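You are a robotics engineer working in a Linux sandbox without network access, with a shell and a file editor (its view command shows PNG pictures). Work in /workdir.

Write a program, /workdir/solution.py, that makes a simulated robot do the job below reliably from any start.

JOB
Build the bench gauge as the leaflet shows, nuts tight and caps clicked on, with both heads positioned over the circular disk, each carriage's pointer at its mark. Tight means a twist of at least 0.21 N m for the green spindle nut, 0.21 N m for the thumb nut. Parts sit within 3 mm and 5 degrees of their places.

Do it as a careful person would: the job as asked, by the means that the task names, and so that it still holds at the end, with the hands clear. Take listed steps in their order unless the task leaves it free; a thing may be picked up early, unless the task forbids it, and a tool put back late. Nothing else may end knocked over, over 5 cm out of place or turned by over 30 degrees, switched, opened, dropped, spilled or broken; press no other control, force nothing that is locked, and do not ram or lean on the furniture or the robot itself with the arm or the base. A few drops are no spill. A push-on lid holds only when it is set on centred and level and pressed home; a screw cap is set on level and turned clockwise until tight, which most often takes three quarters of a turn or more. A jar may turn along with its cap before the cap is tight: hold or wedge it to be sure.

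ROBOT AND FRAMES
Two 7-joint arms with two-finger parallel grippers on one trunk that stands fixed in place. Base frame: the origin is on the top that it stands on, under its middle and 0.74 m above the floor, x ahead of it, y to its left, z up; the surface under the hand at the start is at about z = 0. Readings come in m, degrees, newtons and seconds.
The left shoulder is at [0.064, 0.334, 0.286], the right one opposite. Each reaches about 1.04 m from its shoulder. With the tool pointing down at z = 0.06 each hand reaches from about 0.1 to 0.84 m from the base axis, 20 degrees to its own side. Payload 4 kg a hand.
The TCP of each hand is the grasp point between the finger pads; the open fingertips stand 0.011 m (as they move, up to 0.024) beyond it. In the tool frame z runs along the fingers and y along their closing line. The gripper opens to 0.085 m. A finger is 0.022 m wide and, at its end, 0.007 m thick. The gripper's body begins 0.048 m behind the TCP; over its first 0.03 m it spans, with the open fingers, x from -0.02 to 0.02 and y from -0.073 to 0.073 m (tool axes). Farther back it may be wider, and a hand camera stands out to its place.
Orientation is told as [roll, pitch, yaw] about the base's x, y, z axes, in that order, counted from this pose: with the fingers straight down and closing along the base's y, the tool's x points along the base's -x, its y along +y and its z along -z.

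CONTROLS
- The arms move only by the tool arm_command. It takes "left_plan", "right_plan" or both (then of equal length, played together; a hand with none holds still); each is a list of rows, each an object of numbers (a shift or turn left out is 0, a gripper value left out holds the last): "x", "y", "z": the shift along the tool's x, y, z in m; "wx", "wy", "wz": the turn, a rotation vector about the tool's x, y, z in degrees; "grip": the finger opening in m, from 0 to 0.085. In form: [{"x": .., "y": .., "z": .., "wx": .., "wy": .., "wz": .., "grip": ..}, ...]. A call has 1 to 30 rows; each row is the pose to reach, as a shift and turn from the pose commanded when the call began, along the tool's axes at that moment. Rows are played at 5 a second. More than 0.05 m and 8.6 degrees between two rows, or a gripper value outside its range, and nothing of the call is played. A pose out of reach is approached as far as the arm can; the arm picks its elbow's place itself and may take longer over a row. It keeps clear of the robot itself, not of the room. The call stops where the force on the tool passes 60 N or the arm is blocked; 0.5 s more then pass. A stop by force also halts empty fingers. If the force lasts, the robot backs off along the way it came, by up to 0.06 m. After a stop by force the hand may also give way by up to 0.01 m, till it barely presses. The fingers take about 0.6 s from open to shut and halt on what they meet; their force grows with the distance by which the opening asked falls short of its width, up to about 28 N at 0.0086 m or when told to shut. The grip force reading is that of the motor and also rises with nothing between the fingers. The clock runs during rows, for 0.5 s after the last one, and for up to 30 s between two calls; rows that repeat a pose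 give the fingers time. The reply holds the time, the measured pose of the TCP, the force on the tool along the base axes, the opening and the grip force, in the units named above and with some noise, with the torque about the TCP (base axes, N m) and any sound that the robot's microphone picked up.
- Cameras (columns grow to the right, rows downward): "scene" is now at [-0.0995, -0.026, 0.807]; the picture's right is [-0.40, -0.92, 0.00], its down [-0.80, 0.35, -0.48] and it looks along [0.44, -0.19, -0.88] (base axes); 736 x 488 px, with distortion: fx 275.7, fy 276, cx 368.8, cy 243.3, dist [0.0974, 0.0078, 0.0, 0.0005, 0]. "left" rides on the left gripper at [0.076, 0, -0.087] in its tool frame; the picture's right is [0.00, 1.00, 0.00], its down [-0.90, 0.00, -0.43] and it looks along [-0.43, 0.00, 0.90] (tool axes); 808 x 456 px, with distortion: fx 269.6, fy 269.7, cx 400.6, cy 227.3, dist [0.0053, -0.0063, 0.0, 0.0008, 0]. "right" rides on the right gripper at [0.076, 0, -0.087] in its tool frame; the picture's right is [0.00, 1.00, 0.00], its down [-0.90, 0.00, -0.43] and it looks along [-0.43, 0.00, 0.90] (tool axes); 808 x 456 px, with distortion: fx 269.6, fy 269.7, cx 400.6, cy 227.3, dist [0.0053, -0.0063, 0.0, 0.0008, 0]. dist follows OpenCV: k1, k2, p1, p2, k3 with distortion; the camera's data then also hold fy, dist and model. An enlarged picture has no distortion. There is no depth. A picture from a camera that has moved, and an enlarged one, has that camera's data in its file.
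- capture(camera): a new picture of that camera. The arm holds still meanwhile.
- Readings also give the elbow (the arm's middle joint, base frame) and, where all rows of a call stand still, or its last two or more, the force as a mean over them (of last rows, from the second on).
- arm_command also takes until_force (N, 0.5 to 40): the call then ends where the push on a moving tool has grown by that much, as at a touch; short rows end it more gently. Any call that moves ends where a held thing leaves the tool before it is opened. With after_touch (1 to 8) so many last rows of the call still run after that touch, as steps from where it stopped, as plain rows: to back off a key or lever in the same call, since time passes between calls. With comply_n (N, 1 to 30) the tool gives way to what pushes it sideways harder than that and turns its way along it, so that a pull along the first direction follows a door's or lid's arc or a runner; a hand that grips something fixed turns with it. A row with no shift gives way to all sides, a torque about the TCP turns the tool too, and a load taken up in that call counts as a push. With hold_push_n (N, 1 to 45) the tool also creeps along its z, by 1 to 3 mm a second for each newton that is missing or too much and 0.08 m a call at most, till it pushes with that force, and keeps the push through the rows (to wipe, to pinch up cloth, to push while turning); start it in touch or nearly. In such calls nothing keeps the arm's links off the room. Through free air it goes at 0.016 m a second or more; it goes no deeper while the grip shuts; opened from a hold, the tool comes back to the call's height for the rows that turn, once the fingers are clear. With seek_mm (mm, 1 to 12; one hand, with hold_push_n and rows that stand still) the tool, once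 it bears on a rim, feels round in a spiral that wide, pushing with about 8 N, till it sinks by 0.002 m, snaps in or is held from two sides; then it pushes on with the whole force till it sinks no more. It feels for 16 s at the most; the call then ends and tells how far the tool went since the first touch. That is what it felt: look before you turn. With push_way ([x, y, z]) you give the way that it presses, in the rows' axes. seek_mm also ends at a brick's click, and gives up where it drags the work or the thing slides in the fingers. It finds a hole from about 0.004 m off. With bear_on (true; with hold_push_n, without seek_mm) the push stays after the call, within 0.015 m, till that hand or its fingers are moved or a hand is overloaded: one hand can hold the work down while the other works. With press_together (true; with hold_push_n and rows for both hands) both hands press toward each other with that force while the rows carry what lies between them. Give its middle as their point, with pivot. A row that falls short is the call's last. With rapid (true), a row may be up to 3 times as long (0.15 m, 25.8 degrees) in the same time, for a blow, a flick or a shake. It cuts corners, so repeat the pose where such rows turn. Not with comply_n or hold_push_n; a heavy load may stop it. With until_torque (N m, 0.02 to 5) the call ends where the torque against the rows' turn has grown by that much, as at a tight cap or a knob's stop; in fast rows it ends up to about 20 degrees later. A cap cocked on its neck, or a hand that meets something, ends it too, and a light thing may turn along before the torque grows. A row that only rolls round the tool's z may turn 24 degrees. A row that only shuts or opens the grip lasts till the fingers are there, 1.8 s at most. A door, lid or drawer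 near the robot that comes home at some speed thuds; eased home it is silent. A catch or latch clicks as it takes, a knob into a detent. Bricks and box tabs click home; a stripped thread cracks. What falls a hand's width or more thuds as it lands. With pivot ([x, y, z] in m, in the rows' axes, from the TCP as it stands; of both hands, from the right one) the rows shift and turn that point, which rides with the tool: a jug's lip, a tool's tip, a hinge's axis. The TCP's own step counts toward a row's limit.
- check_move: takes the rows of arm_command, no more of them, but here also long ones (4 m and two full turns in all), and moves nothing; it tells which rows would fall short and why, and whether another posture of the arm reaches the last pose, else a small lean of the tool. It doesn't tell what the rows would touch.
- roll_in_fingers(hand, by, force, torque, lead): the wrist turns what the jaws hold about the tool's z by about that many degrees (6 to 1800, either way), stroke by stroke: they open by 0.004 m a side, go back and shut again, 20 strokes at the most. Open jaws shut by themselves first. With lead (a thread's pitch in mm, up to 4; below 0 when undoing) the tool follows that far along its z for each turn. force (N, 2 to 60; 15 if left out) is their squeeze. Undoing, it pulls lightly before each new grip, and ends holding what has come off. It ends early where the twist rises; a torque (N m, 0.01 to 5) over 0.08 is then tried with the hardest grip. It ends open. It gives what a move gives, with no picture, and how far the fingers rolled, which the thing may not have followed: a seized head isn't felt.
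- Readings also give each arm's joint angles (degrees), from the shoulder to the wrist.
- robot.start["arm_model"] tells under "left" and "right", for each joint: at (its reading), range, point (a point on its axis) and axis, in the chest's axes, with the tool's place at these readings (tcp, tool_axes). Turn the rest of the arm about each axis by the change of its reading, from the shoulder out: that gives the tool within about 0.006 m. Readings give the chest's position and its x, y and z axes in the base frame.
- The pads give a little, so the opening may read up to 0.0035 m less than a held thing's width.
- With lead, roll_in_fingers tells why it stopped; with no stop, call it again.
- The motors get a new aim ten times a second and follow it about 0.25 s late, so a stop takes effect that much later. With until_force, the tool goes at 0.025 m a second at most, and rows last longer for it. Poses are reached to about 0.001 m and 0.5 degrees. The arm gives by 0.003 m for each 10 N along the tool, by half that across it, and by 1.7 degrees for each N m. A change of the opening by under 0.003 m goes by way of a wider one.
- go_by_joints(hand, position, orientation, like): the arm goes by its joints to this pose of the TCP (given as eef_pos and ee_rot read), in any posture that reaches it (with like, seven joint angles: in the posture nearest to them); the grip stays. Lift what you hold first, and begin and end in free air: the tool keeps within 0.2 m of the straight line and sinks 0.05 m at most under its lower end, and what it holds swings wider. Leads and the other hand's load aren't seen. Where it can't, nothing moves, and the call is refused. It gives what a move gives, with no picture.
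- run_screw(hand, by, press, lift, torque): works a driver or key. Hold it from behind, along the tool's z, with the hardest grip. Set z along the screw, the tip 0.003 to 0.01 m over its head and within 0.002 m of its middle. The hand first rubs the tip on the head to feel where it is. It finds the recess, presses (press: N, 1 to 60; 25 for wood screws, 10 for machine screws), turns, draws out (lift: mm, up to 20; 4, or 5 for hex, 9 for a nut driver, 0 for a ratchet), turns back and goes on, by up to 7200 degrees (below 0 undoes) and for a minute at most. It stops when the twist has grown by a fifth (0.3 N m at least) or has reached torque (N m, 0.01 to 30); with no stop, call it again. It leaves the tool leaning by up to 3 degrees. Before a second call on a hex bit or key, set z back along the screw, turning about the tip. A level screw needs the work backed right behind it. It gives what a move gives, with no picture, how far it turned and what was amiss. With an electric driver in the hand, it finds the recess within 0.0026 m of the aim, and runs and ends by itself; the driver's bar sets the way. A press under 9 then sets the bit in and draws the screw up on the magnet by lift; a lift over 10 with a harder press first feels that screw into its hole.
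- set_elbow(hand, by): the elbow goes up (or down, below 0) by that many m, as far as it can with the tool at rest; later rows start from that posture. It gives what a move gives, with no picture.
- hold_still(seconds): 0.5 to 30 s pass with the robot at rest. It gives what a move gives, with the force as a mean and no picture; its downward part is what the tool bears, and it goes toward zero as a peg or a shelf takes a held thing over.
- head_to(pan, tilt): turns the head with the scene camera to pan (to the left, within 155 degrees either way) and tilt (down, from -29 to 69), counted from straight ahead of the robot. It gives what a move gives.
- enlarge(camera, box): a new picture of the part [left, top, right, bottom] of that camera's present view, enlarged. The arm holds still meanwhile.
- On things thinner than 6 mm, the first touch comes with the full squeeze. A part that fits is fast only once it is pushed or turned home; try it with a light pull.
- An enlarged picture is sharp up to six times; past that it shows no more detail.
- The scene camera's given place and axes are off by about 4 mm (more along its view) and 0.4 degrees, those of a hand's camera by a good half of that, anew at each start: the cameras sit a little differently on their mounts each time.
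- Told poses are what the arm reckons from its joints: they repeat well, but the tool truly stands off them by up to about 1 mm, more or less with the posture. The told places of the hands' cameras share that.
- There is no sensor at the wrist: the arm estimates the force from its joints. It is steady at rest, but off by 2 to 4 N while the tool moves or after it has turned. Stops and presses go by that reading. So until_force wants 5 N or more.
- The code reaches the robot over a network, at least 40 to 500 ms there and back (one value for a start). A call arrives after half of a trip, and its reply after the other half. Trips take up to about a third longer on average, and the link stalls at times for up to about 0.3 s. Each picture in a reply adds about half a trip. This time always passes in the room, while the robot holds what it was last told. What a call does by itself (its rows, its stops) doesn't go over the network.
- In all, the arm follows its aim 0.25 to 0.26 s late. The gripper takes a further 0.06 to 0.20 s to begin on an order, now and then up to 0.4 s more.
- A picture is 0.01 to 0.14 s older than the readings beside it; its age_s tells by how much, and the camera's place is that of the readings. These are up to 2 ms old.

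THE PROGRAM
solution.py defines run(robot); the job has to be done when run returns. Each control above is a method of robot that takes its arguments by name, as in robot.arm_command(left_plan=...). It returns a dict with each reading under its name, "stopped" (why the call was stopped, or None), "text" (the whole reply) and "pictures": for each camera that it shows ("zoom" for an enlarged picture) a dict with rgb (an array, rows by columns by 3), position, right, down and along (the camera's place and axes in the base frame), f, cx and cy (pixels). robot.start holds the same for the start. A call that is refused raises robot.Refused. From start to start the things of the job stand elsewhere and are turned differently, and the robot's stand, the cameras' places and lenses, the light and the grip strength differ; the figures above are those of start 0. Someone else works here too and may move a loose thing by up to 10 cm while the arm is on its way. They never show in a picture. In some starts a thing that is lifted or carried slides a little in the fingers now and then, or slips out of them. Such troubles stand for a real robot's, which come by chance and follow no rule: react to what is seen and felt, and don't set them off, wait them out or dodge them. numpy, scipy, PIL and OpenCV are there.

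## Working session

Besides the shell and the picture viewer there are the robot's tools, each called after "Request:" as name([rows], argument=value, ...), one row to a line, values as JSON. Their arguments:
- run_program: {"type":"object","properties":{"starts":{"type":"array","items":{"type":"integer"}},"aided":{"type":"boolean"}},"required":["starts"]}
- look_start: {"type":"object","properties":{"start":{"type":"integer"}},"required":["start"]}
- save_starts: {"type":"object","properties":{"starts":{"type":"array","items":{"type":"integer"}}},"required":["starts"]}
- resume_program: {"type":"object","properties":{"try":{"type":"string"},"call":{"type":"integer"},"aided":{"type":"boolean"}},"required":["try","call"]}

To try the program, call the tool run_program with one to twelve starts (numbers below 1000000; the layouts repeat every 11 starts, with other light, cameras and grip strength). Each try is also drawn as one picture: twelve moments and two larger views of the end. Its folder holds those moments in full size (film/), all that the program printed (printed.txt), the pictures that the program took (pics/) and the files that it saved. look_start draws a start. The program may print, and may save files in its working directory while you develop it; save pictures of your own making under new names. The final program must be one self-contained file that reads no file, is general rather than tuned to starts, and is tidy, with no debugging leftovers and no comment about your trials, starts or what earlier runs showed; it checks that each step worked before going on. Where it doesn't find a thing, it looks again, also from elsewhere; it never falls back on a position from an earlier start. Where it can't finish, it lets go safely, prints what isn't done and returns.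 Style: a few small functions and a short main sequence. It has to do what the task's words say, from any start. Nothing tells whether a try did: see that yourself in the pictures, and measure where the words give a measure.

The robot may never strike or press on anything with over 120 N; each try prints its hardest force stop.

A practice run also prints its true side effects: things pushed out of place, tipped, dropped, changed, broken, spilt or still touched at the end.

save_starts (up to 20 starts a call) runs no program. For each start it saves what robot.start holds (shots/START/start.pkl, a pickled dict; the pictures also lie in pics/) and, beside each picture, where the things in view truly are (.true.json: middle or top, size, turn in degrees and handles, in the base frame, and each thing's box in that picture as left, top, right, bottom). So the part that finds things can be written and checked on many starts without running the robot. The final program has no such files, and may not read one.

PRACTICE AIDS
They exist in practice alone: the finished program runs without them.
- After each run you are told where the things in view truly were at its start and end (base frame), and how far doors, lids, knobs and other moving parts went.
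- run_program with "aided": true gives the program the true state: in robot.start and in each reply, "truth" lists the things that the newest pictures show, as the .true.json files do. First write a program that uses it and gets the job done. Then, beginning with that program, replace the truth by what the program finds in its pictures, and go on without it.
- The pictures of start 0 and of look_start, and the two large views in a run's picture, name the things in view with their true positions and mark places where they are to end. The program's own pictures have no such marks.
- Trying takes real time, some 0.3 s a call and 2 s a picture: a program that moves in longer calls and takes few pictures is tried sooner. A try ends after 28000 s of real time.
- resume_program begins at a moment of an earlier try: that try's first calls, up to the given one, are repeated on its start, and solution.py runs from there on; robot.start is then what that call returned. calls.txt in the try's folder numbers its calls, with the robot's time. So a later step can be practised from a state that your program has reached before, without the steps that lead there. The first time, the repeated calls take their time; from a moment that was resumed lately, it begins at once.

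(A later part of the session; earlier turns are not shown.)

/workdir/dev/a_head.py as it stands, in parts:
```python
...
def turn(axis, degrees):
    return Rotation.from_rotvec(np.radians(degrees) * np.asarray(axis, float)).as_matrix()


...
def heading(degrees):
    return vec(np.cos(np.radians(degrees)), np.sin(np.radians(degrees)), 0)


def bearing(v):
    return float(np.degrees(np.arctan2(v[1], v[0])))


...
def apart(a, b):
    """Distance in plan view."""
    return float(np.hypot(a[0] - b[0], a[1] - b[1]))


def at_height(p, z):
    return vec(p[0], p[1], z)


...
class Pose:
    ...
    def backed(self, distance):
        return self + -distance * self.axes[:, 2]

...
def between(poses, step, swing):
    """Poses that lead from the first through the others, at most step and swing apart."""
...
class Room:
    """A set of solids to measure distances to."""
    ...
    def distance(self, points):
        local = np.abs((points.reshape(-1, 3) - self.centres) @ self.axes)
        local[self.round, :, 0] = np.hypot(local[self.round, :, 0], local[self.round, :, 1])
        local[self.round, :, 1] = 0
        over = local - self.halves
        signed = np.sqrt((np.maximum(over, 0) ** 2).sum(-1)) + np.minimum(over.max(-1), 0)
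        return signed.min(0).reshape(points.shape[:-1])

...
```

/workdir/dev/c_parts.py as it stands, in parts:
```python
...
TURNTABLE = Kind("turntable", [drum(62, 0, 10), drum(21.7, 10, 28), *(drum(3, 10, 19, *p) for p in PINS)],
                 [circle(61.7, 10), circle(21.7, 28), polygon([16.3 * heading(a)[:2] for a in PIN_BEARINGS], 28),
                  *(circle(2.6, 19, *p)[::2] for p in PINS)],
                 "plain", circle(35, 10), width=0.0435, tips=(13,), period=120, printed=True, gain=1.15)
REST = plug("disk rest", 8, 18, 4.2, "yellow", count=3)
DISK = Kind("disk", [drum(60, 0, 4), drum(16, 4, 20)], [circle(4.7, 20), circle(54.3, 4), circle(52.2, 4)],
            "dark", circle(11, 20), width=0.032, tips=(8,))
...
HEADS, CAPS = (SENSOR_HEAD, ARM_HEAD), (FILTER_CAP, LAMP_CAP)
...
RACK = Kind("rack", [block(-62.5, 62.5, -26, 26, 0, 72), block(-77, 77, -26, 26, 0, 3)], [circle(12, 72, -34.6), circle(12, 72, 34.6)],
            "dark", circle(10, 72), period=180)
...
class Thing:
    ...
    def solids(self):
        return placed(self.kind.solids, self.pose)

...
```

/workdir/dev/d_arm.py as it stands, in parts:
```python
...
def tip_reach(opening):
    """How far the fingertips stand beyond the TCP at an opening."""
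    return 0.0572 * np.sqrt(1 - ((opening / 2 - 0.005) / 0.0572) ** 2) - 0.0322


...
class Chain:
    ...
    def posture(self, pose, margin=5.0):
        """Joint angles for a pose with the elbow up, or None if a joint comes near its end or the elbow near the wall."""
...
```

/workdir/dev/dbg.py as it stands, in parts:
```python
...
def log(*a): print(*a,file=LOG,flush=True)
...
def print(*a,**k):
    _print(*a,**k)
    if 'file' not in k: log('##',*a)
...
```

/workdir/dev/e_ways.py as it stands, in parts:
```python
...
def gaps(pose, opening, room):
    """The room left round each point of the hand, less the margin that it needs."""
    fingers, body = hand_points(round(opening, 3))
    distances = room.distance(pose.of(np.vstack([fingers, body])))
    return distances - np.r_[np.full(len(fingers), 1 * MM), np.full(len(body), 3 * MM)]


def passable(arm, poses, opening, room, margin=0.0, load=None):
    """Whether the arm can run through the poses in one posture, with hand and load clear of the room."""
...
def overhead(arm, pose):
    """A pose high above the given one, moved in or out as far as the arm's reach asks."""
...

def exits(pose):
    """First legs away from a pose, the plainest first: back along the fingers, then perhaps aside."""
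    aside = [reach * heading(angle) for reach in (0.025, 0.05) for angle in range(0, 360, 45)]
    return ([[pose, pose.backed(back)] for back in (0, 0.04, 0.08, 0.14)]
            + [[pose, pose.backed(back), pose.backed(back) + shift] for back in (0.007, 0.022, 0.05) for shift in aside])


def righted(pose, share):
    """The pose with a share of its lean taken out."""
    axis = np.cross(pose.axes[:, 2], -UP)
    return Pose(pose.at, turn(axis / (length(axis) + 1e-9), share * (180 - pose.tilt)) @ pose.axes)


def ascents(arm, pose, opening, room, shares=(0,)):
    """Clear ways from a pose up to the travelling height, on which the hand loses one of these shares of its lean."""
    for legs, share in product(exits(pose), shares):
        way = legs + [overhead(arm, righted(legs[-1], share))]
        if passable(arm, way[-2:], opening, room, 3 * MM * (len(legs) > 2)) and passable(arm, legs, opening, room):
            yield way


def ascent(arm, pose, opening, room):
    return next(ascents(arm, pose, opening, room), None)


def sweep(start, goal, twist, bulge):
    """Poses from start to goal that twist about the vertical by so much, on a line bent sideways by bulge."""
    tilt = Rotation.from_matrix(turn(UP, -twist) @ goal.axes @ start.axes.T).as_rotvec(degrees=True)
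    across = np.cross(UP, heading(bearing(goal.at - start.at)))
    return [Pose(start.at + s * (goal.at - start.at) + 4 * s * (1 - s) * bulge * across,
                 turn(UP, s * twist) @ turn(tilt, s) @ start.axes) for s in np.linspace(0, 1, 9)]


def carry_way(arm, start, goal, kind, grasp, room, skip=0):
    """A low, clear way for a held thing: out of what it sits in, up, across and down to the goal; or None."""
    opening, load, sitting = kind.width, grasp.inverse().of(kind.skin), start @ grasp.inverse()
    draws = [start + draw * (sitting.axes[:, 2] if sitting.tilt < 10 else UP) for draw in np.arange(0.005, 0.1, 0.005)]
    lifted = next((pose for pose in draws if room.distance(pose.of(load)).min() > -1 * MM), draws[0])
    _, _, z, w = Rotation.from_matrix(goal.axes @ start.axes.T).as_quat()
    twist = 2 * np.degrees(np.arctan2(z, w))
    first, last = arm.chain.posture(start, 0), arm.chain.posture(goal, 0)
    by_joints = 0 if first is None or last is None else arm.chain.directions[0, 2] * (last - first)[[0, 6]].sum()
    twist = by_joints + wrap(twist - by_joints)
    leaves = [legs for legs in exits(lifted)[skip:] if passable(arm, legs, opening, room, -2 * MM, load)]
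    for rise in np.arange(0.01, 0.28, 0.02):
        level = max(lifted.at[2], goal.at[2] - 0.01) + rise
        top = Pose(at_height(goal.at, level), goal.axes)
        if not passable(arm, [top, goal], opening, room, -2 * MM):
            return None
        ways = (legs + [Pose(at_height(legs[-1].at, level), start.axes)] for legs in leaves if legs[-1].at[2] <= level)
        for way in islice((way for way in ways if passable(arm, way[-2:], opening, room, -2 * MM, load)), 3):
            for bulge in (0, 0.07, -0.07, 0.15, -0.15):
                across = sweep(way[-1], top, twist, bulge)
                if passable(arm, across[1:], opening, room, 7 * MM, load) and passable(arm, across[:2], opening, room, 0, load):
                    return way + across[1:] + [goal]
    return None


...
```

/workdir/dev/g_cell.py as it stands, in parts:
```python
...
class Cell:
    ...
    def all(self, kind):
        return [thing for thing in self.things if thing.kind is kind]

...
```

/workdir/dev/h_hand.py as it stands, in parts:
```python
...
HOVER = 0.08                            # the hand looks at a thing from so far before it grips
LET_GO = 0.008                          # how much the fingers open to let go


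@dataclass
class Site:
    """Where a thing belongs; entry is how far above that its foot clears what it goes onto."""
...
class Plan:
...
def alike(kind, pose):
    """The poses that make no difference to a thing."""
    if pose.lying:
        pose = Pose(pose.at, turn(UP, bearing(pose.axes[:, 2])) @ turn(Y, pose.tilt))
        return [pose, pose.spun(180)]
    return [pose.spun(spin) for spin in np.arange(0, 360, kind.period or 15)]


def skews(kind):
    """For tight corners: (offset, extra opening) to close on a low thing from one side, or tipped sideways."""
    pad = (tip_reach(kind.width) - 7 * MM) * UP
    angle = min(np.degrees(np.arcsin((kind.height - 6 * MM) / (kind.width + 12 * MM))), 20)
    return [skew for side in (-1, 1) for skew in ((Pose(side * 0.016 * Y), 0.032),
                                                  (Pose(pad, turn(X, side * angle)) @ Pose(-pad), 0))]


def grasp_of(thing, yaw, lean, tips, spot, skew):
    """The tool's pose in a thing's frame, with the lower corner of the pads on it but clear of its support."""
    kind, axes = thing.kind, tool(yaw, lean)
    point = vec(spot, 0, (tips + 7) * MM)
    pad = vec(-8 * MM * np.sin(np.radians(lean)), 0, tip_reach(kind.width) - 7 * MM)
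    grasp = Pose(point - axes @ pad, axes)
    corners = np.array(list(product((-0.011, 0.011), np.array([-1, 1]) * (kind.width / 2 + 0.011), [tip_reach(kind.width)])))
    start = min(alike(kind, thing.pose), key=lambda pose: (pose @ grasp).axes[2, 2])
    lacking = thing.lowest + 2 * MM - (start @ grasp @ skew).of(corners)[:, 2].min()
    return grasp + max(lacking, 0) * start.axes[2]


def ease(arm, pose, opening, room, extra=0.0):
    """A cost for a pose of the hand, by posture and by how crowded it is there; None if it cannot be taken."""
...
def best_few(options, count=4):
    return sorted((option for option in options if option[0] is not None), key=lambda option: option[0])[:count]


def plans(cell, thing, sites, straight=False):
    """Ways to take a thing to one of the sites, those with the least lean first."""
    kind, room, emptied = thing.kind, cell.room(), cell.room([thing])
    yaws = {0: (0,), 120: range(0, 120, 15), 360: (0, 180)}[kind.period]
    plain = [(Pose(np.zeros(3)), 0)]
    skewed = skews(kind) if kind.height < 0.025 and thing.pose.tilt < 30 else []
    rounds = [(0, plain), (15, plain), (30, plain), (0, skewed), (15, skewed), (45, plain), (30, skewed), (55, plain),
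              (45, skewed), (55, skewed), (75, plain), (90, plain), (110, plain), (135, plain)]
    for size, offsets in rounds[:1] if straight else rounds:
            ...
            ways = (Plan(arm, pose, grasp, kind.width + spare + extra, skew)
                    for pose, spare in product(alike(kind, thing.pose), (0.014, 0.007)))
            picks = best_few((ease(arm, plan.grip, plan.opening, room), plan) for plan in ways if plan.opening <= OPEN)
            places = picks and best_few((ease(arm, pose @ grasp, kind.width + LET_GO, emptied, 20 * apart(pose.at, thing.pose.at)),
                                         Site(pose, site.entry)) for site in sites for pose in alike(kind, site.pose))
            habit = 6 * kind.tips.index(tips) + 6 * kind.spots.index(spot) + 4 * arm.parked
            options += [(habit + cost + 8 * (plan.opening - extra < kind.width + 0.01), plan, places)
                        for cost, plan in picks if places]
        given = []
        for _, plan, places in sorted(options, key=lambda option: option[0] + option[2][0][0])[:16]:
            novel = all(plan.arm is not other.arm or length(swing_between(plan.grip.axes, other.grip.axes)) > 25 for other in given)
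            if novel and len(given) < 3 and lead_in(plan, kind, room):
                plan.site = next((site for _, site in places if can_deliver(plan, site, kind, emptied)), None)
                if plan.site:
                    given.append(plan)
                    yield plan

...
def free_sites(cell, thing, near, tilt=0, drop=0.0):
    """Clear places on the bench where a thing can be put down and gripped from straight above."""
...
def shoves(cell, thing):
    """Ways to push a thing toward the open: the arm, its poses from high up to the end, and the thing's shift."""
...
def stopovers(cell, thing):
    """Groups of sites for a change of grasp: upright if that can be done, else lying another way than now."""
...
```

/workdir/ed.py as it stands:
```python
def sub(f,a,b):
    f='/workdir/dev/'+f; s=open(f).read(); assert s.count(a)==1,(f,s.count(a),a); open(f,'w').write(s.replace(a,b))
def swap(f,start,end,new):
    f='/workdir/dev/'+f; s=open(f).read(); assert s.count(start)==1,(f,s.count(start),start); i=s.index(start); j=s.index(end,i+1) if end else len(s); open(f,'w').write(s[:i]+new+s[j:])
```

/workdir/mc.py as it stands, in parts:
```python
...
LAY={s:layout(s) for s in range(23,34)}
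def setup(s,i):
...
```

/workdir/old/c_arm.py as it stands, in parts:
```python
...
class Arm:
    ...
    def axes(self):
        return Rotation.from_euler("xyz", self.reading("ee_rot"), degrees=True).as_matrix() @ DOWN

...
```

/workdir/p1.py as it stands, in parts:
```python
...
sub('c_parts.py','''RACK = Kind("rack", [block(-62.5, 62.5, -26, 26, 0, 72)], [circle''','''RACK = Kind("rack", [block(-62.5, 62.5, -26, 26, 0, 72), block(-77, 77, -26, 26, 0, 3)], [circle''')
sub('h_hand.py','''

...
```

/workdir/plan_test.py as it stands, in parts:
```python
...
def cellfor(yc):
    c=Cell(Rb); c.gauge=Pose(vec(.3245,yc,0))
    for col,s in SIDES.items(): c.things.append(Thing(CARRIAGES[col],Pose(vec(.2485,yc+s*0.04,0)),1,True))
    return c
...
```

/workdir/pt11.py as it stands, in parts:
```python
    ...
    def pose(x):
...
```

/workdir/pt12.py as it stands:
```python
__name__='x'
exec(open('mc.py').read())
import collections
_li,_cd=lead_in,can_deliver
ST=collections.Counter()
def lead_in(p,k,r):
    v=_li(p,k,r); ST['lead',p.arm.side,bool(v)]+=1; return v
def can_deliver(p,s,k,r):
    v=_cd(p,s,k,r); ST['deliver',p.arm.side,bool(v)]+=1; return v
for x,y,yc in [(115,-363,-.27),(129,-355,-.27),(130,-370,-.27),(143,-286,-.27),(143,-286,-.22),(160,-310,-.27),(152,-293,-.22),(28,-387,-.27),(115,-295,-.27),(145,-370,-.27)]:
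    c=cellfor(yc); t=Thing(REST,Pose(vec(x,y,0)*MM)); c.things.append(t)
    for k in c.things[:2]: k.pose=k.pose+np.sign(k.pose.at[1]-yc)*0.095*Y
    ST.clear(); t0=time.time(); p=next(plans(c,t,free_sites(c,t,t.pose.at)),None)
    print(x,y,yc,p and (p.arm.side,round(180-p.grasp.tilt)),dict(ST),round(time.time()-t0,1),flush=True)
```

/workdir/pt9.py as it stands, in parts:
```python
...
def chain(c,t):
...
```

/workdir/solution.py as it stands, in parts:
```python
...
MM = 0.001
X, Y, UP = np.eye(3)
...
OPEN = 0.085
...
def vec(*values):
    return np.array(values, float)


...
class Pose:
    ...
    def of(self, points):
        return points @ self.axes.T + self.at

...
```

```bash
cd /workdir && cat > pt13.py <<'E'
__name__='x'
exec(open('mc.py').read())
def lead_in(p,k,room):
    arm,grip=p.arm,p.grip
    back=[passable(arm,[grip,grip.backed(b)],p.opening,room) for b in (0.007,0.022,0.05,0.08,0.14)]
    gp=[round(gaps(grip.backed(b),p.opening,room).min()*1000) for b in (0,0.007,0.022,0.05,0.08,0.14)]
    a=ascent(arm,grip,p.opening,room)
    ov=overhead(arm,grip)
    print(arm.side,np.round(grip.axes[:,2],2),'camz',round(grip.axes[2,0],2),p.opening,back,gp,'asc',a and len(a),'ovh',arm.chain.posture(ov) is not None, np.round(ov.at*1000))
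    return False
for x,y,yc in [(143,-286,-.27),(145,-370,-.27)]:
    c=cellfor(yc); t=Thing(REST,Pose(vec(x,y,0)*MM)); c.things.append(t)
    for k in c.things[:2]: k.pose=k.pose+np.sign(k.pose.at[1]-yc)*0.095*Y
    p=next(plans(c,t,free_sites(c,t,t.pose.at)),None)
E
python pt13.py | sort | uniq | head -40
```

```text
left [ 0.13 -0.83 -0.54] camz 0.82 0.023 [np.True_, np.True_, False, False, False] [1, 2, 4, 0, -6, -2] asc None ovh True [ 140. -275.  300.]
left [ 0.13 -0.83 -0.54] camz 0.82 0.023 [np.True_, np.True_, np.True_, False, False] [1, 2, 4, 2, -4, -3] asc None ovh True [ 140. -275.  300.]
left [ 0.13 -0.83 -0.54] camz 0.82 0.03 [np.True_, np.True_, False, False, False] [3, 3, 4, -1, -6, -2] asc None ovh True [ 140. -275.  300.]
left [ 0.13 -0.83 -0.54] camz 0.82 0.03 [np.True_, np.True_, np.True_, False, False] [1, 4, 4, 2, -4, -3] asc None ovh True [ 140. -275.  300.]
left [ 0.16 -0.73 -0.66] camz 0.71 0.023 [np.True_, False, False, False, False] [0, 2, -1, -6, -3, 8] asc None ovh True [ 139. -277.  300.]
left [ 0.16 -0.73 -0.66] camz 0.71 0.023 [np.True_, False, False, False, False] [0, 2, -2, -6, -3, 9] asc None ovh True [ 139. -277.  300.]
left [ 0.16 -0.73 -0.66] camz 0.71 0.03 [np.True_, False, False, False, False] [0, 4, -1, -6, -2, 5] asc None ovh True [ 139. -277.  300.]
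left [ 0.16 -0.73 -0.66] camz 0.71 0.03 [np.True_, False, False, False, False] [0, 4, -2, -6, -3, 5] asc None ovh True [ 139. -277.  300.]
left [ 0.18 -0.68 -0.71] camz 0.71 0.023 [np.True_, np.True_, False, False, False] [1, 2, 7, -6, -5, -3] asc None ovh True [ 141. -278.  300.]
left [ 0.18 -0.68 -0.71] camz 0.71 0.023 [np.True_, np.True_, False, False, False] [1, 2, 8, -2, -6, -3] asc None ovh True [ 141. -278.  300.]
left [ 0.18 -0.68 -0.71] camz 0.71 0.03 [np.True_, np.True_, False, False, False] [1, 2, 7, -6, -5, -3] asc None ovh True [ 141. -278.  300.]
left [ 0.18 -0.68 -0.71] camz 0.71 0.03 [np.True_, np.True_, False, False, False] [1, 2, 8, -2, -6, -3] asc None ovh True [ 141. -278.  300.]
left [ 0.21 -0.79 -0.57] camz 0.82 0.023 [False, False, False, False, False] [0, -2, -5, -4, -3, -5] asc None ovh True [ 140. -275.  300.]
left [ 0.21 -0.79 -0.57] camz 0.82 0.023 [False, False, False, False, False] [0, -2, -5, -4, -5, -5] asc None ovh True [ 140. -275.  300.]
left [ 0.21 -0.79 -0.57] camz 0.82 0.03 [False, False, False, False, False] [0, -2, -5, -4, -3, -5] asc None ovh True [ 140. -275.  300.]
left [ 0.21 -0.79 -0.57] camz 0.82 0.03 [False, False, False, False, False] [0, -2, -5, -4, -5, -5] asc None ovh True [ 140. -275.  300.]
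right [ 0.13  0.83 -0.54] camz 0.82 0.023 [np.True_, np.True_, np.True_, False, False] [1, 2, 5, 1, -3, -8] asc None ovh False [ 142. -381.  300.]
right [ 0.13 -0.83 -0.54] camz 0.82 0.023 [np.True_, np.True_, False, False, False] [1, 2, 4, 0, -6, -2] asc None ovh False [ 140. -275.  300.]
right [ 0.13 -0.83 -0.54] camz 0.82 0.023 [np.True_, np.True_, np.True_, False, False] [1, 2, 4, 2, -4, -3] asc None ovh False [ 140. -275.  300.]
right [ 0.13 -0.83 -0.54] camz 0.82 0.03 [np.True_, np.True_, False, False, False] [3, 3, 4, -1, -6, -2] asc None ovh False [ 140. -275.  300.]
right [ 0.13 -0.83 -0.54] camz 0.82 0.03 [np.True_, np.True_, np.True_, False, False] [1, 4, 4, 2, -4, -3] asc None ovh False [ 140. -275.  300.]
right [ 0.16 -0.73 -0.66] camz -0.71 0.023 [np.True_, False, False, False, False] [0, 2, -1, -6, -3, 8] asc None ovh True [ 139. -277.  300.]
right [ 0.16 -0.73 -0.66] camz -0.71 0.023 [np.True_, False, False, False, False] [0, 2, -2, -6, -3, 9] asc None ovh True [ 139. -277.  300.]
right [ 0.16 -0.73 -0.66] camz -0.71 0.03 [np.True_, False, False, False, False] [1, 4, -1, -6, -2, 5] asc None ovh True [ 139. -277.  300.]
right [ 0.16 -0.73 -0.66] camz -0.71 0.03 [np.True_, False, False, False, False] [2, 4, -2, -6, -3, 5] asc None ovh True [ 139. -277.  300.]
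right [ 0.16 -0.73 -0.66] camz 0.71 0.023 [np.True_, False, False, False, False] [0, 2, -1, -6, -3, 8] asc None ovh False [ 139. -277.  300.]
right [ 0.16 -0.73 -0.66] camz 0.71 0.023 [np.True_, False, False, False, False] [0, 2, -2, -6, -3, 9] asc None ovh False [ 139. -277.  300.]
right [ 0.16 -0.73 -0.66] camz 0.71 0.03 [np.True_, False, False, False, False] [0, 4, -1, -6, -2, 5] asc None ovh False [ 139. -277.  300.]
right [ 0.16 -0.73 -0.66] camz 0.71 0.03 [np.True_, False, False, False, False] [0, 4, -2, -6, -3, 5] asc None ovh False [ 139. -277.  300.]
right [ 0.23 -0.71 -0.66] camz -0.71 0.023 [np.True_, False, False, False, False] [0, 2, -6, -17, -18, -15] asc None ovh True [ 142. -276.  300.]
right [ 0.23 -0.71 -0.66] camz -0.71 0.03 [np.True_, False, False, False, False] [1, 2, -6, -17, -18, -15] asc None ovh True [ 142. -276.  300.]
right [ 0.23 -0.71 -0.66] camz -0.71 0.03 [np.True_, False, False, False, False] [2, 2, -6, -17, -18, -15] asc None ovh True [ 142. -276.  300.]
```

```bash
cd /workdir && cat > p2.py <<'E'
exec(open('ed.py').read())
swap('e_ways.py','def exits(pose):','def righted(','''def wriggle(pose, opening, room):
    """Steps out of a tight corner: each goes back along the fingers, and as far aside as leaves the most room."""
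    legs, asides = [pose], [pose.axes @ vec(x, y, 0) * MM for x, y in product((0, -9, -4, 4, 9), (0, -4, 4))]
    for _ in range(15):
        legs.append(min((legs[-1].backed(0.01) + aside for aside in asides),
                        key=lambda option: np.exp(-np.minimum(gaps(option, opening, room), 0.012) / (2 * MM)).sum()))
    return legs


def exits(pose, opening, room):
    """First legs away from a pose, the plainest first: back along the fingers, then perhaps aside."""
    yield from ([pose, pose.backed(back)] for back in (0, 0.04, 0.08, 0.14))
    for back, reach, angle in product((0.007, 0.022, 0.05), (0.025, 0.05), range(0, 360, 45)):
        yield [pose, pose.backed(back), pose.backed(back) + reach * heading(angle)]
    if min(gaps(pose.backed(back), opening, room).min() for back in (0.02, 0.05, 0.08, 0.11, 0.14)) < 3 * MM:
        legs = wriggle(pose, opening, room)
        yield from (legs[:9], legs[:12], legs)


''')
sub('e_ways.py','for legs, share in product(exits(pose), shares):','for legs, share in ((legs, share) for legs in exits(pose, opening, room) for share in shares):')
sub('e_ways.py','leaves = [legs for legs in exits(lifted)[skip:] if passable(arm, legs, opening, room, -2 * MM, load)]','''leaves = [legs for legs in islice(exits(lifted, opening, room), skip, None)
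              if passable(arm, legs, opening, room, -2 * MM, load)]''')
swap('h_hand.py','def skews(kind):','def grasp_of(','''def skew_limits(thing):
    """How far to one side, and how far tipped sideways, the fingers may close on a thing."""
    kind = thing.kind
    if kind.height > 0.025 or thing.pose.tilt > 30:
        return 0.0, 0.0
    return 0.016, min(np.degrees(np.arcsin((kind.height - 6 * MM) / (kind.width + 12 * MM))), 20)


def skew_of(kind, offset, angle):
    pad = (tip_reach(kind.width) - 7 * MM) * UP
    return Pose(pad + offset * Y, turn(X, angle)) @ Pose(-pad)


''')
swap('h_hand.py','def plans(cell, thing, sites, straight=False):','        given = []','''def plain_grips(cell, thing, size, skewed):
    """For each grasp with a lean of that size: its cost, and the best few ways to get it, each with a cost."""
    kind, room, (offset, angle) = thing.kind, cell.room(), skew_limits(thing)
    yaws = {0: (0,), 120: range(0, 120, 15), 360: (0, 180)}[kind.period]
    skews = [(offset, 0), (0, angle), (-offset, 0), (0, -angle)] * (offset > 0) if skewed else [(0, 0)]
    for arm, lean, yaw, tips, spot, (aside, roll) in product(cell.arms.values(), {size, -size}, yaws, kind.tips,
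                                                             kind.spots, skews):
        skew = skew_of(kind, aside, roll)
        grasp = grasp_of(thing, yaw, lean, tips, spot, skew)
        ways = ((Plan(arm, pose, grasp, kind.width + spare + 2 * abs(aside), skew), 8 * (spare < 0.01))
                for pose, spare in product(alike(kind, thing.pose), (0.014, 0.007)))
        yield (6 * kind.tips.index(tips) + 6 * kind.spots.index(spot) + 4 * arm.parked,
               best_few((ease(arm, plan.grip, plan.opening, room, cost), plan) for plan, cost in ways if plan.opening <= OPEN))


def tuned_grips(cell, thing):
    """The same for a tight corner: the roomiest of many grasps, each tuned for more room still."""
    kind, room, (offset, angle) = thing.kind, cell.room(), skew_limits(thing)
    low = vec(0, -150 if thing.pose.tilt > 30 else -60, min(kind.tips), min(kind.spots), -offset, -angle)
    high = vec(360, -low[1] + 30 * (thing.pose.tilt > 150), max(kind.tips) + 1, max(kind.spots), offset, angle)

    def plan_for(arm, shares):
        yaw, lean, tips, spot, aside, roll = low + np.r_[shares[0], np.clip(shares[1:], 0, 1)] * (high - low)
        skew = skew_of(kind, aside, roll)
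        grasp = grasp_of(thing, 180 * round(yaw / 180) if kind.period == 360 else yaw, lean, tips, spot, skew)
        return Plan(arm, thing.pose, grasp, min(kind.width + 0.006 + 2 * abs(aside), OPEN), skew)

    def cramp(shares):
        plan = plan_for(None, shares)
        left = gaps(plan.grip, plan.opening, room)
        return np.log(np.exp(-left / MM).sum()) + 300 * max(plan.grip.axes[2, 2] + 0.51, 0)

    seeds = sorted(np.random.default_rng(len(cell.grips)).random((900, 6)), key=cramp)[:90]
    for arm in cell.arms.values():
        for seed in islice((seed for seed in seeds if arm.chain.posture(plan_for(arm, seed).grip) is not None), 8):
            simplex = seed + np.vstack([np.zeros(6), np.diag(vec(0.03, 0.06, 0.4, 0.2, 0.3, 0.3) * np.sign(0.5 - seed))])
            plan = plan_for(arm, minimize(cramp, seed, method="Nelder-Mead", options=dict(initial_simplex=simplex, maxfev=160)).x)
            yield 0, best_few([(ease(arm, plan.grip, plan.opening, room), plan)])


def plans(cell, thing, sites, straight=False):
    """Ways to take a thing to one of the sites, those with the least lean first."""
    kind, room, emptied = thing.kind, cell.room(), cell.room([thing])
    rounds = [plain_grips(cell, thing, *style) for style in GRIP_STYLES] + [tuned_grips(cell, thing)]
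    for grips in rounds[:1] if straight else rounds:
        options = []
        for habit, picks in (group for group in grips if group[1]):
            arm, grasp = picks[0][1].arm, picks[0][1].grasp
            places = best_few((ease(arm, pose @ grasp, kind.width + LET_GO, emptied, 20 * apart(pose.at, thing.pose.at)),
                               Site(pose, site.entry)) for site in sites for pose in alike(kind, site.pose))
            options += [(habit + cost, plan, places) for cost, plan in picks if places]
''')
sub('h_hand.py','''LET_GO = 0.008                          # how much the fingers open to let go
''','''LET_GO = 0.008                          # how much the fingers open to let go
GRIP_STYLES = [(0, False), (15, False), (30, False), (0, True), (15, True), (45, False), (30, True), (55, False),
               (45, True), (55, True), (75, False), (90, False), (110, False), (135, False)]    # lean, and whether skewed
''')
E
python p2.py; time python pt12.py
```

```text
115 -363 -0.27 None {} 12.5
129 -355 -0.27 None {} 12.3
130 -370 -0.27 ('right', 44) {('lead', 'right', True): 1, ('deliver', 'right', True): 1} 14.5
143 -286 -0.27 None {('lead', 'left', False): 24, ('lead', 'right', False): 20} 44.3
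143 -286 -0.22 None {('lead', 'left', False): 24, ('lead', 'right', False): 20} 42.6
160 -310 -0.27 None {('lead', 'left', False): 4, ('lead', 'right', False): 3} 18.2
152 -293 -0.22 None {('lead', 'left', False): 6, ('lead', 'right', False): 3} 19.5
28 -387 -0.27 None {} 10.4
115 -295 -0.27 ('right', 45) {('lead', 'right', True): 1, ('deliver', 'right', True): 1} 14.0
145 -370 -0.27 ('right', 45) {('lead', 'right', False): 2, ('lead', 'right', True): 1, ('deliver', 'right', True): 1} 15.2
real	3m23.892s
user	3m23.366s
sys	0m0.060s
```

```bash
cd /workdir && cat > pt13.py <<'E'
__name__='x'
exec(open('mc.py').read())
def lead_in(p,k,room):
    arm,grip=p.arm,p.grip
    W=wriggle(grip,p.opening,room)
    gp=[round(gaps(w,p.opening,room).min()*1000) for w in W]
    a=ascent(arm,grip,p.opening,room)
    ov=overhead(arm,W[-1])
    print(arm.side,np.round(grip.axes[:,2],2),'camz',round(grip.axes[2,0],2),round(p.opening,3),gp,np.round(W[-1].at*1000),passable(arm,W,p.opening,room),'asc',a and len(a),'ovh',arm.chain.posture(ov) is not None, np.round(ov.at*1000),[round(gaps(q,p.opening,room).min()*1000) for q in between([W[-1],ov],0.03,10)])
    return False
for x,y,yc in [(143,-286,-.27),(152,-293,-.22)]:
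    c=cellfor(yc); t=Thing(REST,Pose(vec(x,y,0)*MM)); c.things.append(t)
    for k in c.things[:2]: k.pose=k.pose+np.sign(k.pose.at[1]-yc)*0.095*Y
    for h,picks in tuned_grips(c,t):
        for _,p in picks: lead_in(p,REST,c.room())
    print()
E
python pt13.py | cut -c1-250
```

```text
right [ 0.16 -0.77 -0.62] camz 0.75 0.025 [1, 4, 7, 8, 9, 10, 10, 10, 10, 9, 8, 9, 12, 12, 12, 11] [ 138. -106.   61.] True asc None ovh False [ 138. -106.  300.] [-1, -3, 0, 13, 39, 39, 39, 39]
right [ 0.22 -0.71 -0.67] camz -0.74 0.032 [3, 4, 3, -1, -3, -3, -3, -3, -3, -2, -2, -3, -3, -3, 0, 0] [ 124. -136.  103.] False asc None ovh True [ 124. -136.  300.] [-1, 4, 4, 4, 4, 4, 4]
right [ 0.27 -0.68 -0.68] camz -0.73 0.043 [3, 2, 0, -1, -3, -5, -6, -6, -6, -6, -6, -6, -6, -6, -3, -2] [ 131. -152.  123.] False asc None ovh True [ 131. -152.  300.] [-2, -1, -1, -1, -1, -1]
right [ 0.07 -0.86 -0.51] camz 0.84 0.054 [4, 7, 12, 14, 15, 12, 14, 13, 13, 12, 11, 11, 13, 11, 10, 10] [ 133. -114.   66.] False asc None ovh False [ 133. -114.  300.] [-4, -4, -4, 19, 42, 42, 42, 42]
left [ 0.23 -0.71 -0.67] camz 0.74 0.029 [2, 4, 4, -1, -1, -2, 2, 2, 2, 2, 2, 8, 13, 14, 14, 12] [ 133. -112.   80.] False asc None ovh True [ 133. -112.  300.] [0, -2, 4, 20, 23, 23, 23, 23]
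left [ 0.18 -0.82 -0.55] camz 0.83 0.026 [3, 6, 8, 10, 11, 12, 12, 12, 12, 11, 9, 11, 11, 12, 15, 12] [ 137. -117.   70.] False asc None ovh True [ 138. -130.  300.] [-4, -4, -1, 17, 39, 39, 39, 39]
left [ 0.16 -0.77 -0.62] camz 0.75 0.025 [1, 4, 7, 8, 9, 10, 10, 10, 10, 9, 8, 9, 12, 12, 12, 11] [ 138. -106.   61.] False asc None ovh True [ 138. -106.  300.] [-1, -3, 0, 13, 39, 39, 39, 39]
left [ 0.2  -0.63 -0.75] camz 0.65 0.025 [2, 3, 7, 6, 0, 0, 0, -1, -2, -1, -1, -3, 0, -1, -1, 7] [ 112. -107.   79.] False asc None ovh True [ 112. -107.  300.] [7, 7, 7, 7, 7, 7, 7, 7]
left [ 0.22 -0.7  -0.67] camz 0.74 0.028 [2, 3, 5, 0, 0, 0, 0, 0, 0, 0, 0, 1, 12, 13, 13, 11] [ 137. -107.   73.] False asc None ovh True [ 137. -107.  300.] [1, -4, -1, 15, 30, 30, 30, 30]
left [ 0.16 -0.84 -0.51] camz 0.86 0.037 [3, 6, 10, 10, 11, 13, 12, 12, 11, 11, 9, 11, 12, 11, 12, 13] [ 135. -123.   73.] False asc None ovh True [ 138. -148.  300.] [-5, -5, -3, 17, 39, 39, 39, 39]
left [ 0.22 -0.68 -0.7 ] camz 0.71 0.023 [2, 3, 7, 2, -3, -2, -3, -4, -2, -2, -2, -3, -2, -3, -1, 3] [ 124. -148.  112.] False asc None ovh True [ 124. -148.  300.] [3, 3, 3, 3, 3, 3, 3]
left [ 0.25 -0.7  -0.67] camz 0.74 0.025 [3, 3, 4, -2, -2, -5, -5, -2, -2, -2, -2, -2, 0, 6, 11, 11] [ 132. -113.   79.] False asc None ovh True [ 132. -113.  300.] [1, -4, 6, 18, 18, 18, 18, 18]

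right [ 0.28 -0.72 -0.63] camz 0.77 0.033 [2, 2, -1, -3, -5, -5, -6, -5, -5, -4, -4, 1, 2, 3, 4, 6] [ 170. -229.  214.] False asc None ovh True [ 170. -229.  300.] [6, 6, 6]
right [ 0.14 -0.84 -0.52] camz 0.83 0.045 [4, 7, 11, 15, 13, 13, 13, 13, 11, 11, 11, 11, 8, 8, 9, 6] [ 134. -113.   51.] False asc None ovh False [ 134. -113.  300.] [-4, -5, -5, -1, 24, 37, 37, 37, 37]
right [ 0.15 -0.84 -0.52] camz 0.83 0.045 [4, 7, 11, 13, 14, 12, 14, 12, 10, 9, 11, 11, 9, 7, 8, 5] [ 136. -112.   51.] False asc None ovh False [ 136. -112.  300.] [-5, -4, -4, -3, 24, 38, 38, 38, 38]
left [ 0.28 -0.72 -0.63] camz 0.77 0.033 [2, 2, -1, -3, -5, -5, -6, -5, -5, -4, -4, 1, 2, 3, 4, 6] [ 170. -229.  214.] False asc None ovh True [ 170. -229.  300.] [6, 6, 6]
left [ 0.27 -0.72 -0.64] camz 0.77 0.024 [3, 3, 1, -2, -3, -5, -6, -4, -4, -5, -4, -2, 2, 5, 7, 9] [ 170. -239.  225.] False asc None ovh True [ 170. -239.  300.] [9, 9, 9]
left [ 0.21 -0.8  -0.56] camz 0.82 0.032 [2, 3, 2, 3, 5, 7, 7, 9, 11, 12, 11, 10, 9, 7, 8, 9] [ 140. -111.   49.] False asc None ovh True [ 140. -122.  300.] [-5, -6, -4, -5, 19, 36, 36, 35, 35]
left [ 0.14 -0.84 -0.52] camz 0.83 0.045 [4, 7, 11, 15, 13, 13, 13, 13, 11, 11, 11, 11, 8, 8, 9, 6] [ 134. -113.   51.] False asc None ovh True [ 139. -143.  300.] [-4, -5, -5, -3, 24, 45, 46, 45, 45]
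left [ 0.26 -0.73 -0.64] camz 0.77 0.024 [3, 3, 1, -3, -5, -6, -5, -6, -6, -5, -4, -4, -4, -2, -3, -1] [ 138. -187.  151.] False asc None ovh True [ 138. -187.  300.] [-1, -1, -1, -1, -1]
left [ 0.28 -0.69 -0.66] camz 0.75 0.024 [2, 3, 3, -3, -4, -6, -4, -5, -4, -6, -6, -6, -6, -5, -3, -2] [ 158. -254.  229.] False asc None ovh True [ 158. -254.  300.] [-2, -2, -2]
```

```bash
cd /workdir && cat > p3.py <<'E'
exec(open('ed.py').read())
swap('e_ways.py','def exits(pose, opening, room):','def righted(','''def exits(pose, opening, room):
    """First legs away from a pose, the plainest first: back along the fingers, then perhaps aside."""
    asides = [reach * heading(angle) for reach in (0.025, 0.05) for angle in range(0, 360, 45)]
    yield from ([pose, pose.backed(back)] for back in (0, 0.04, 0.08, 0.14))
    yield from ([pose, pose.backed(back), pose.backed(back) + aside] for back in (0.007, 0.022, 0.05) for aside in asides)
    if min(gaps(pose.backed(back), opening, room).min() for back in (0.02, 0.05, 0.08, 0.11, 0.14)) < 3 * MM:
        legs = wriggle(pose, opening, room)
        yield from ([*legs[:k + 1], legs[k] + aside] for k in (8, 15) for aside in (0, *asides[::2]))


''')
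swap('e_ways.py','def ascents(','def sweep(','''def ascents(arm, pose, opening, room, shares):
    """Clear ways from a pose up to the travelling height, on which the hand loses one of these shares of its lean."""
    for legs in exits(pose, opening, room):
        for way in (legs + [overhead(arm, righted(legs[-1], share))] for share in shares):
            if passable(arm, way[-2:], opening, room, 3 * MM * (len(legs) > 2)) and passable(arm, legs, opening, room):
                yield way


def ascent(arm, pose, opening, room):
    """The plainest of them, with the lean kept if the arm can; or None."""
    shares = (0,) if pose.tilt > 155 else (0, 0.5)
    return next((way for share in shares for way in ascents(arm, pose, opening, room, [share])), None)


''')
E
python p3.py; time python pt12.py
```

```text
115 -363 -0.27 None {} 12.0
129 -355 -0.27 None {} 11.8
130 -370 -0.27 ('right', 44) {('lead', 'right', True): 1, ('deliver', 'right', True): 1} 15.4
143 -286 -0.27 ('right', 45) {('lead', 'left', False): 8, ('lead', 'right', True): 1, ('deliver', 'right', True): 1} 22.9
143 -286 -0.22 None {('lead', 'left', False): 24, ('lead', 'right', False): 20} 85.0
160 -310 -0.27 None {('lead', 'left', False): 4, ('lead', 'right', False): 3} 24.7
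152 -293 -0.22 None {('lead', 'left', False): 6, ('lead', 'right', False): 3} 27.6
28 -387 -0.27 None {} 11.0
115 -295 -0.27 ('right', 45) {('lead', 'right', True): 1, ('deliver', 'right', True): 1} 14.6
145 -370 -0.27 ('right', 45) {('lead', 'right', False): 2, ('lead', 'right', True): 1, ('deliver', 'right', True): 1} 18.7
real	4m4.259s
user	4m2.908s
sys	0m0.134s
```

```bash
cd /workdir && cat > pt13.py <<'E'
__name__='x'
exec(open('mc.py').read())
def lead_in(p,k,room):
    arm,grip=p.arm,p.grip
    W=wriggle(grip,p.opening,room)
    gp=[round(gaps(w,p.opening,room).min()*1000) for w in W]
    if min(gp)<0: return
    a=ascent(arm,grip,p.opening,room)
    print(arm.side,np.round(grip.axes[:,2],2),round(p.opening,3),gp,np.round(W[-1].at*1000),'post',''.join('01'[arm.chain.posture(w) is not None] for w in W),'asc',a and len(a))
    for k in (8,15):
      print('    ',[min(round(gaps(q,p.opening,room).min()*1000) for q in between([W[k],W[k]+s,overhead(arm,righted(W[k]+s,.5))],0.012,10)) for s in [r*heading(a) for r in (0.025,0.05) for a in range(0,360,45)]])
for x,y,yc in [(143,-286,-.22),(160,-310,-.27)]:
    c=cellfor(yc); t=Thing(REST,Pose(vec(x,y,0)*MM)); c.things.append(t)
    for k in c.things[:2]: k.pose=k.pose+np.sign(k.pose.at[1]-yc)*0.095*Y
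    for h,picks in tuned_grips(c,t):
        for _,p in picks: lead_in(p,REST,c.room())
    print()
E
python pt13.py | cut -c1-250
```

```text
right [ 0.16 -0.77 -0.62] 0.025 [1, 4, 7, 8, 9, 10, 10, 10, 9, 9, 9, 9, 9, 9, 6, 6] [138. -89.  40.] post 1111111111111111 asc None
     [-6, -6, -6, -1, -9, -6, -6, -6, -18, -14, -6, -16, -22, -21, -14, -14]
     [-14, -6, -6, -15, -18, -6, -6, -12, -21, -10, -2, -30, -42, -10, -6, -20]
right [ 0.07 -0.86 -0.51] 0.054 [4, 7, 12, 14, 15, 12, 14, 13, 13, 12, 11, 9, 9, 7, 6, 3] [ 131. -108.   55.] post 1111111111000000 asc None
     [-8, -6, -6, -3, -8, -3, -6, -6, -17, -18, -6, -20, -18, -6, -9, -16]
     [-19, -10, -6, -16, -18, -6, -6, -15, -23, -20, -5, -33, -38, -6, -6, -21]
left [ 0.18 -0.82 -0.55] 0.026 [3, 6, 8, 10, 11, 12, 12, 12, 12, 10, 9, 8, 10, 10, 10, 7] [ 137. -105.   53.] post 1111111110000000 asc None
     [-9, -7, -7, -4, -4, -4, -7, -7, -17, -16, -7, -16, -20, -20, -7, -16]
     [-15, -7, -6, -15, -15, -7, -7, -9, -23, -12, -4, -31, -29, -12, -7, -23]
left [ 0.16 -0.77 -0.62] 0.025 [1, 4, 7, 8, 9, 10, 10, 10, 9, 9, 9, 9, 9, 9, 6, 6] [138. -89.  40.] post 1111111110000000 asc None
     [-6, -6, -6, -1, -9, -6, -6, -6, -18, -14, -6, -16, -22, -21, -14, -14]
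     [-14, -6, -6, -15, -18, -6, -6, -12, -21, -10, -2, -30, -42, -10, -6, -20]
left [ 0.22 -0.7  -0.67] 0.028 [2, 3, 5, 0, 0, 0, 0, 0, 0, 0, 0, 0, 2, 1, 4, 1] [ 115. -117.   76.] post 1111111111100000 asc None
     [-9, -5, -4, -9, -22, -20, -5, -5, -17, -16, -4, -21, -22, -22, -10, -16]
     [-7, -6, -4, -11, -19, -17, -4, -7, -14, -6, -14, -24, -22, -22, -10, -7]
left [ 0.16 -0.84 -0.51] 0.037 [3, 6, 10, 10, 11, 13, 12, 12, 11, 11, 9, 8, 9, 9, 10, 7] [ 135. -112.   55.] post 1111111110000000 asc None
     [-7, -7, -7, -6, -6, -3, -7, -7, -18, -16, -7, -18, -22, -23, -7, -16]
     [-16, -8, -6, -17, -13, -6, -6, -8, -21, -15, -4, -37, -23, -14, -6, -21]

right [ 0.25 -0.82 -0.52] 0.024 [1, 2, 1, 0, 2, 3, 6, 8, 8, 9, 8, 7, 7, 6, 7, 11] [ 144. -135.   58.] post 1111111111100000 asc None
     [-15, -10, -7, -5, -16, -14, -7, -9, -21, -21, -5, -17, -22, -27, -7, -17]
     [-9, -6, 5, -4, -7, -5, -6, -9, -21, -12, 0, -22, -21, -14, -6, -23]
left [ 0.25 -0.82 -0.52] 0.024 [1, 2, 1, 0, 2, 3, 6, 8, 8, 9, 8, 7, 7, 6, 7, 11] [ 144. -135.   58.] post 1111111111100000 asc None
     [-15, -10, -7, -5, -16, -14, -7, -9, -21, -21, -7, -17, -22, -27, -7, -17]
     [-9, -6, -4, -4, -7, -5, -7, -9, -21, -12, -4, -22, -21, -14, -7, -23]
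```

```bash
cd /workdir && cat > mc2.py <<'E'
__name__='x'
exec(open('mc.py').read())
def sample2(seed):
    r=np.random.default_rng(seed); s=int(r.integers(23,34))
    idx=[i for i,t in enumerate(LAY[s][1]) if t[0] not in (RACK,TURNTABLE,DISK)]; i=int(r.choice(idx))
    c,t,site=setup(s,i); k=t.kind; others=Room(c.room([t]).solids[1:]); g=c.gauge
    tilt,foot=(k.rests_on[0] if k.rests_on and (k.height>0.016 or r.random()<0.15) and r.random()<0.85 or k in HEADS else (0,0))
    for _ in range(100):
        side=r.integers(5)
        rack=c.all(RACK)[0].pose
        p,n=[(g.of(vec(.073,r.uniform(-.19,.19),0)),X),(g.of(vec(-.124,r.uniform(-.19,.19),0)),-X),(g.of(vec(r.uniform(-.12,.07),.19,0)),Y),(g.of(vec(r.uniform(-.12,.07),-.19,0)),-Y),
             (rack.of(vec(r.uniform(-.07,.07),0,0)),rack.axes[:,1]*r.choice([-1,1]))][side]
        axes=turn(UP,bearing(n)+r.choice([90,-90])+r.normal(0,15))@turn(Y,tilt)
        for d in np.arange(0,0.1,0.001):
            t.pose=Pose(at_height(p+d*n-axes@(k.height/2*UP),foot),axes)
            if others.distance(t.pose.of(k.skin)).min()>0.001: return s,c,t,site,side
def grasp_any(c,t,site):
    if next(plans(c,t,[site],t.kind.straight),None): return 'direct'
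    for j,sites in enumerate(stopovers(c,t)):
        if sites and next(plans(c,t,sites),None): return f'stop{j}'
def one2(seed):
    s,c,t,site,side=sample2(seed); t0=time.time(); out=[]; p0=np.round(t.middle*1000); lying=t.pose.lying
    for k in range(3):
        how=grasp_any(c,t,site)
        if how: out.append(how); break
        sh=next(shoves(c,t),None)
        if not sh: out.append('NONE'); break
        out.append(f'shove{np.round(sh[2][:2]*1000)}'); t.pose=t.pose+sh[2]
    print(seed,t.kind.name,'lying' if lying else 'up',p0,'yc',c.gauge.at[1],'side',side,out,round(time.time()-t0),flush=True)
with get_context('fork').Pool(2) as P: P.map(one2,range(int(sys.argv[1]),int(sys.argv[2])),1)
E
timeout 560 python mc2.py 0 40
```

```text
Traceback (most recent call last):
  File "/workdir/mc2.py", line 30, in <module>
    with get_context('fork').Pool(2) as P: P.map(one2,range(int(sys.argv[1]),int(sys.argv[2])),1)
                                           ~~~~~^^^^^^^^^^^^^^^^^^^^^^^^^^^^^^^^^^^^^^^^^^^^^^^^^
_pickle.PicklingError: Can't pickle <function one2 at 0x7f281a9293a0>: import of module 'x' failed
```

```bash
cd /workdir && sed -i "s/^__name__='x'$//; s/^exec(open('mc.py').read())$/exec(open('mc.py').read().split(\"\\\\nif __name__\")[0])/" mc2.py && head -3 mc2.py && timeout 560 python mc2.py 0 40
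```

```text
exec(open('mc.py').read().split("\nif __name__")[0])
def sample2(seed):
1 head bracket up [ 285. -451.   12.] yc -0.22 side 3 ['direct'] 2
2 thumb nut up [343. -14.  10.] yc -0.22 side 2 ['direct'] 2
3 green spindle nut up [ 416. -189.   10.] yc -0.22 side 0 ['direct'] 2
0 head bracket up [359.  -4.  12.] yc -0.22 side 2 ['stop0'] 38
5 lamp cap lying [277.   5.  11.] yc -0.22 side 2 ['stop1'] 16
6 head bracket up [392.  -1.  12.] yc -0.22 side 2 ['direct'] 1
4 sensor head lying [134.  83.  24.] yc -0.22 side 4 ['NONE'] 56
7 disk rest up [370.  29.   9.] yc -0.17 side 2 ['direct'] 7
8 head bracket up [ 134. -110.   12.] yc -0.22 side 1 ['direct'] 3
10 arm head lying [ 354. -449.   16.] yc -0.22 side 3 ['stop1'] 19
11 thumb nut up [381. -64.  10.] yc -0.27 side 2 ['direct'] 2
12 green spindle nut up [ 416. -342.   10.] yc -0.22 side 0 ['direct'] 1
13 lamp cap up [ 410. -311.   11.] yc -0.22 side 0 ['stop0'] 9
9 lamp cap lying [ 413. -115.   11.] yc -0.22 side 0 ['NONE'] 41
15 filter cap lying [ 186. -143.   11.] yc -0.17 side 1 ['NONE'] 43
14 disk rest lying [ 409. -133.    8.] yc -0.27 side 0 ['NONE'] 82
17 filter cap lying [278.   2.  11.] yc -0.22 side 2 ['stop1'] 17
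18 disk rest lying [223. 116.   8.] yc -0.22 side 4 ['stop1'] 42
16 head bracket up [234. 158.  12.] yc -0.22 side 4 ['shove[ 10. -39.]', 'shove[ 0. 80.]', 'shove[21. 77.]'] 138
20 thumb nut up [224. 174.  10.] yc -0.22 side 4 ['stop0'] 3
21 filter cap lying [391. -15.  11.] yc -0.22 side 2 ['stop1'] 19
22 thumb nut up [227. 152.  10.] yc -0.22 side 4 ['stop0'] 24
23 disk rest lying [ 190. -162.    8.] yc -0.22 side 1 ['NONE'] 92
24 thumb nut up [ 371. -426.   10.] yc -0.22 side 3 ['direct'] 1
19 disk rest up [ 192. -292.    9.] yc -0.22 side 1 ['NONE'] 189
25 thumb nut lying [390. -14.  15.] yc -0.22 side 2 ['shove[80.  0.]', 'stop0'] 69
26 disk rest lying [ 190. -101.    8.] yc -0.22 side 1 ['NONE'] 98
28 lamp cap up [147. 168.  11.] yc -0.22 side 4 ['direct'] 2
```

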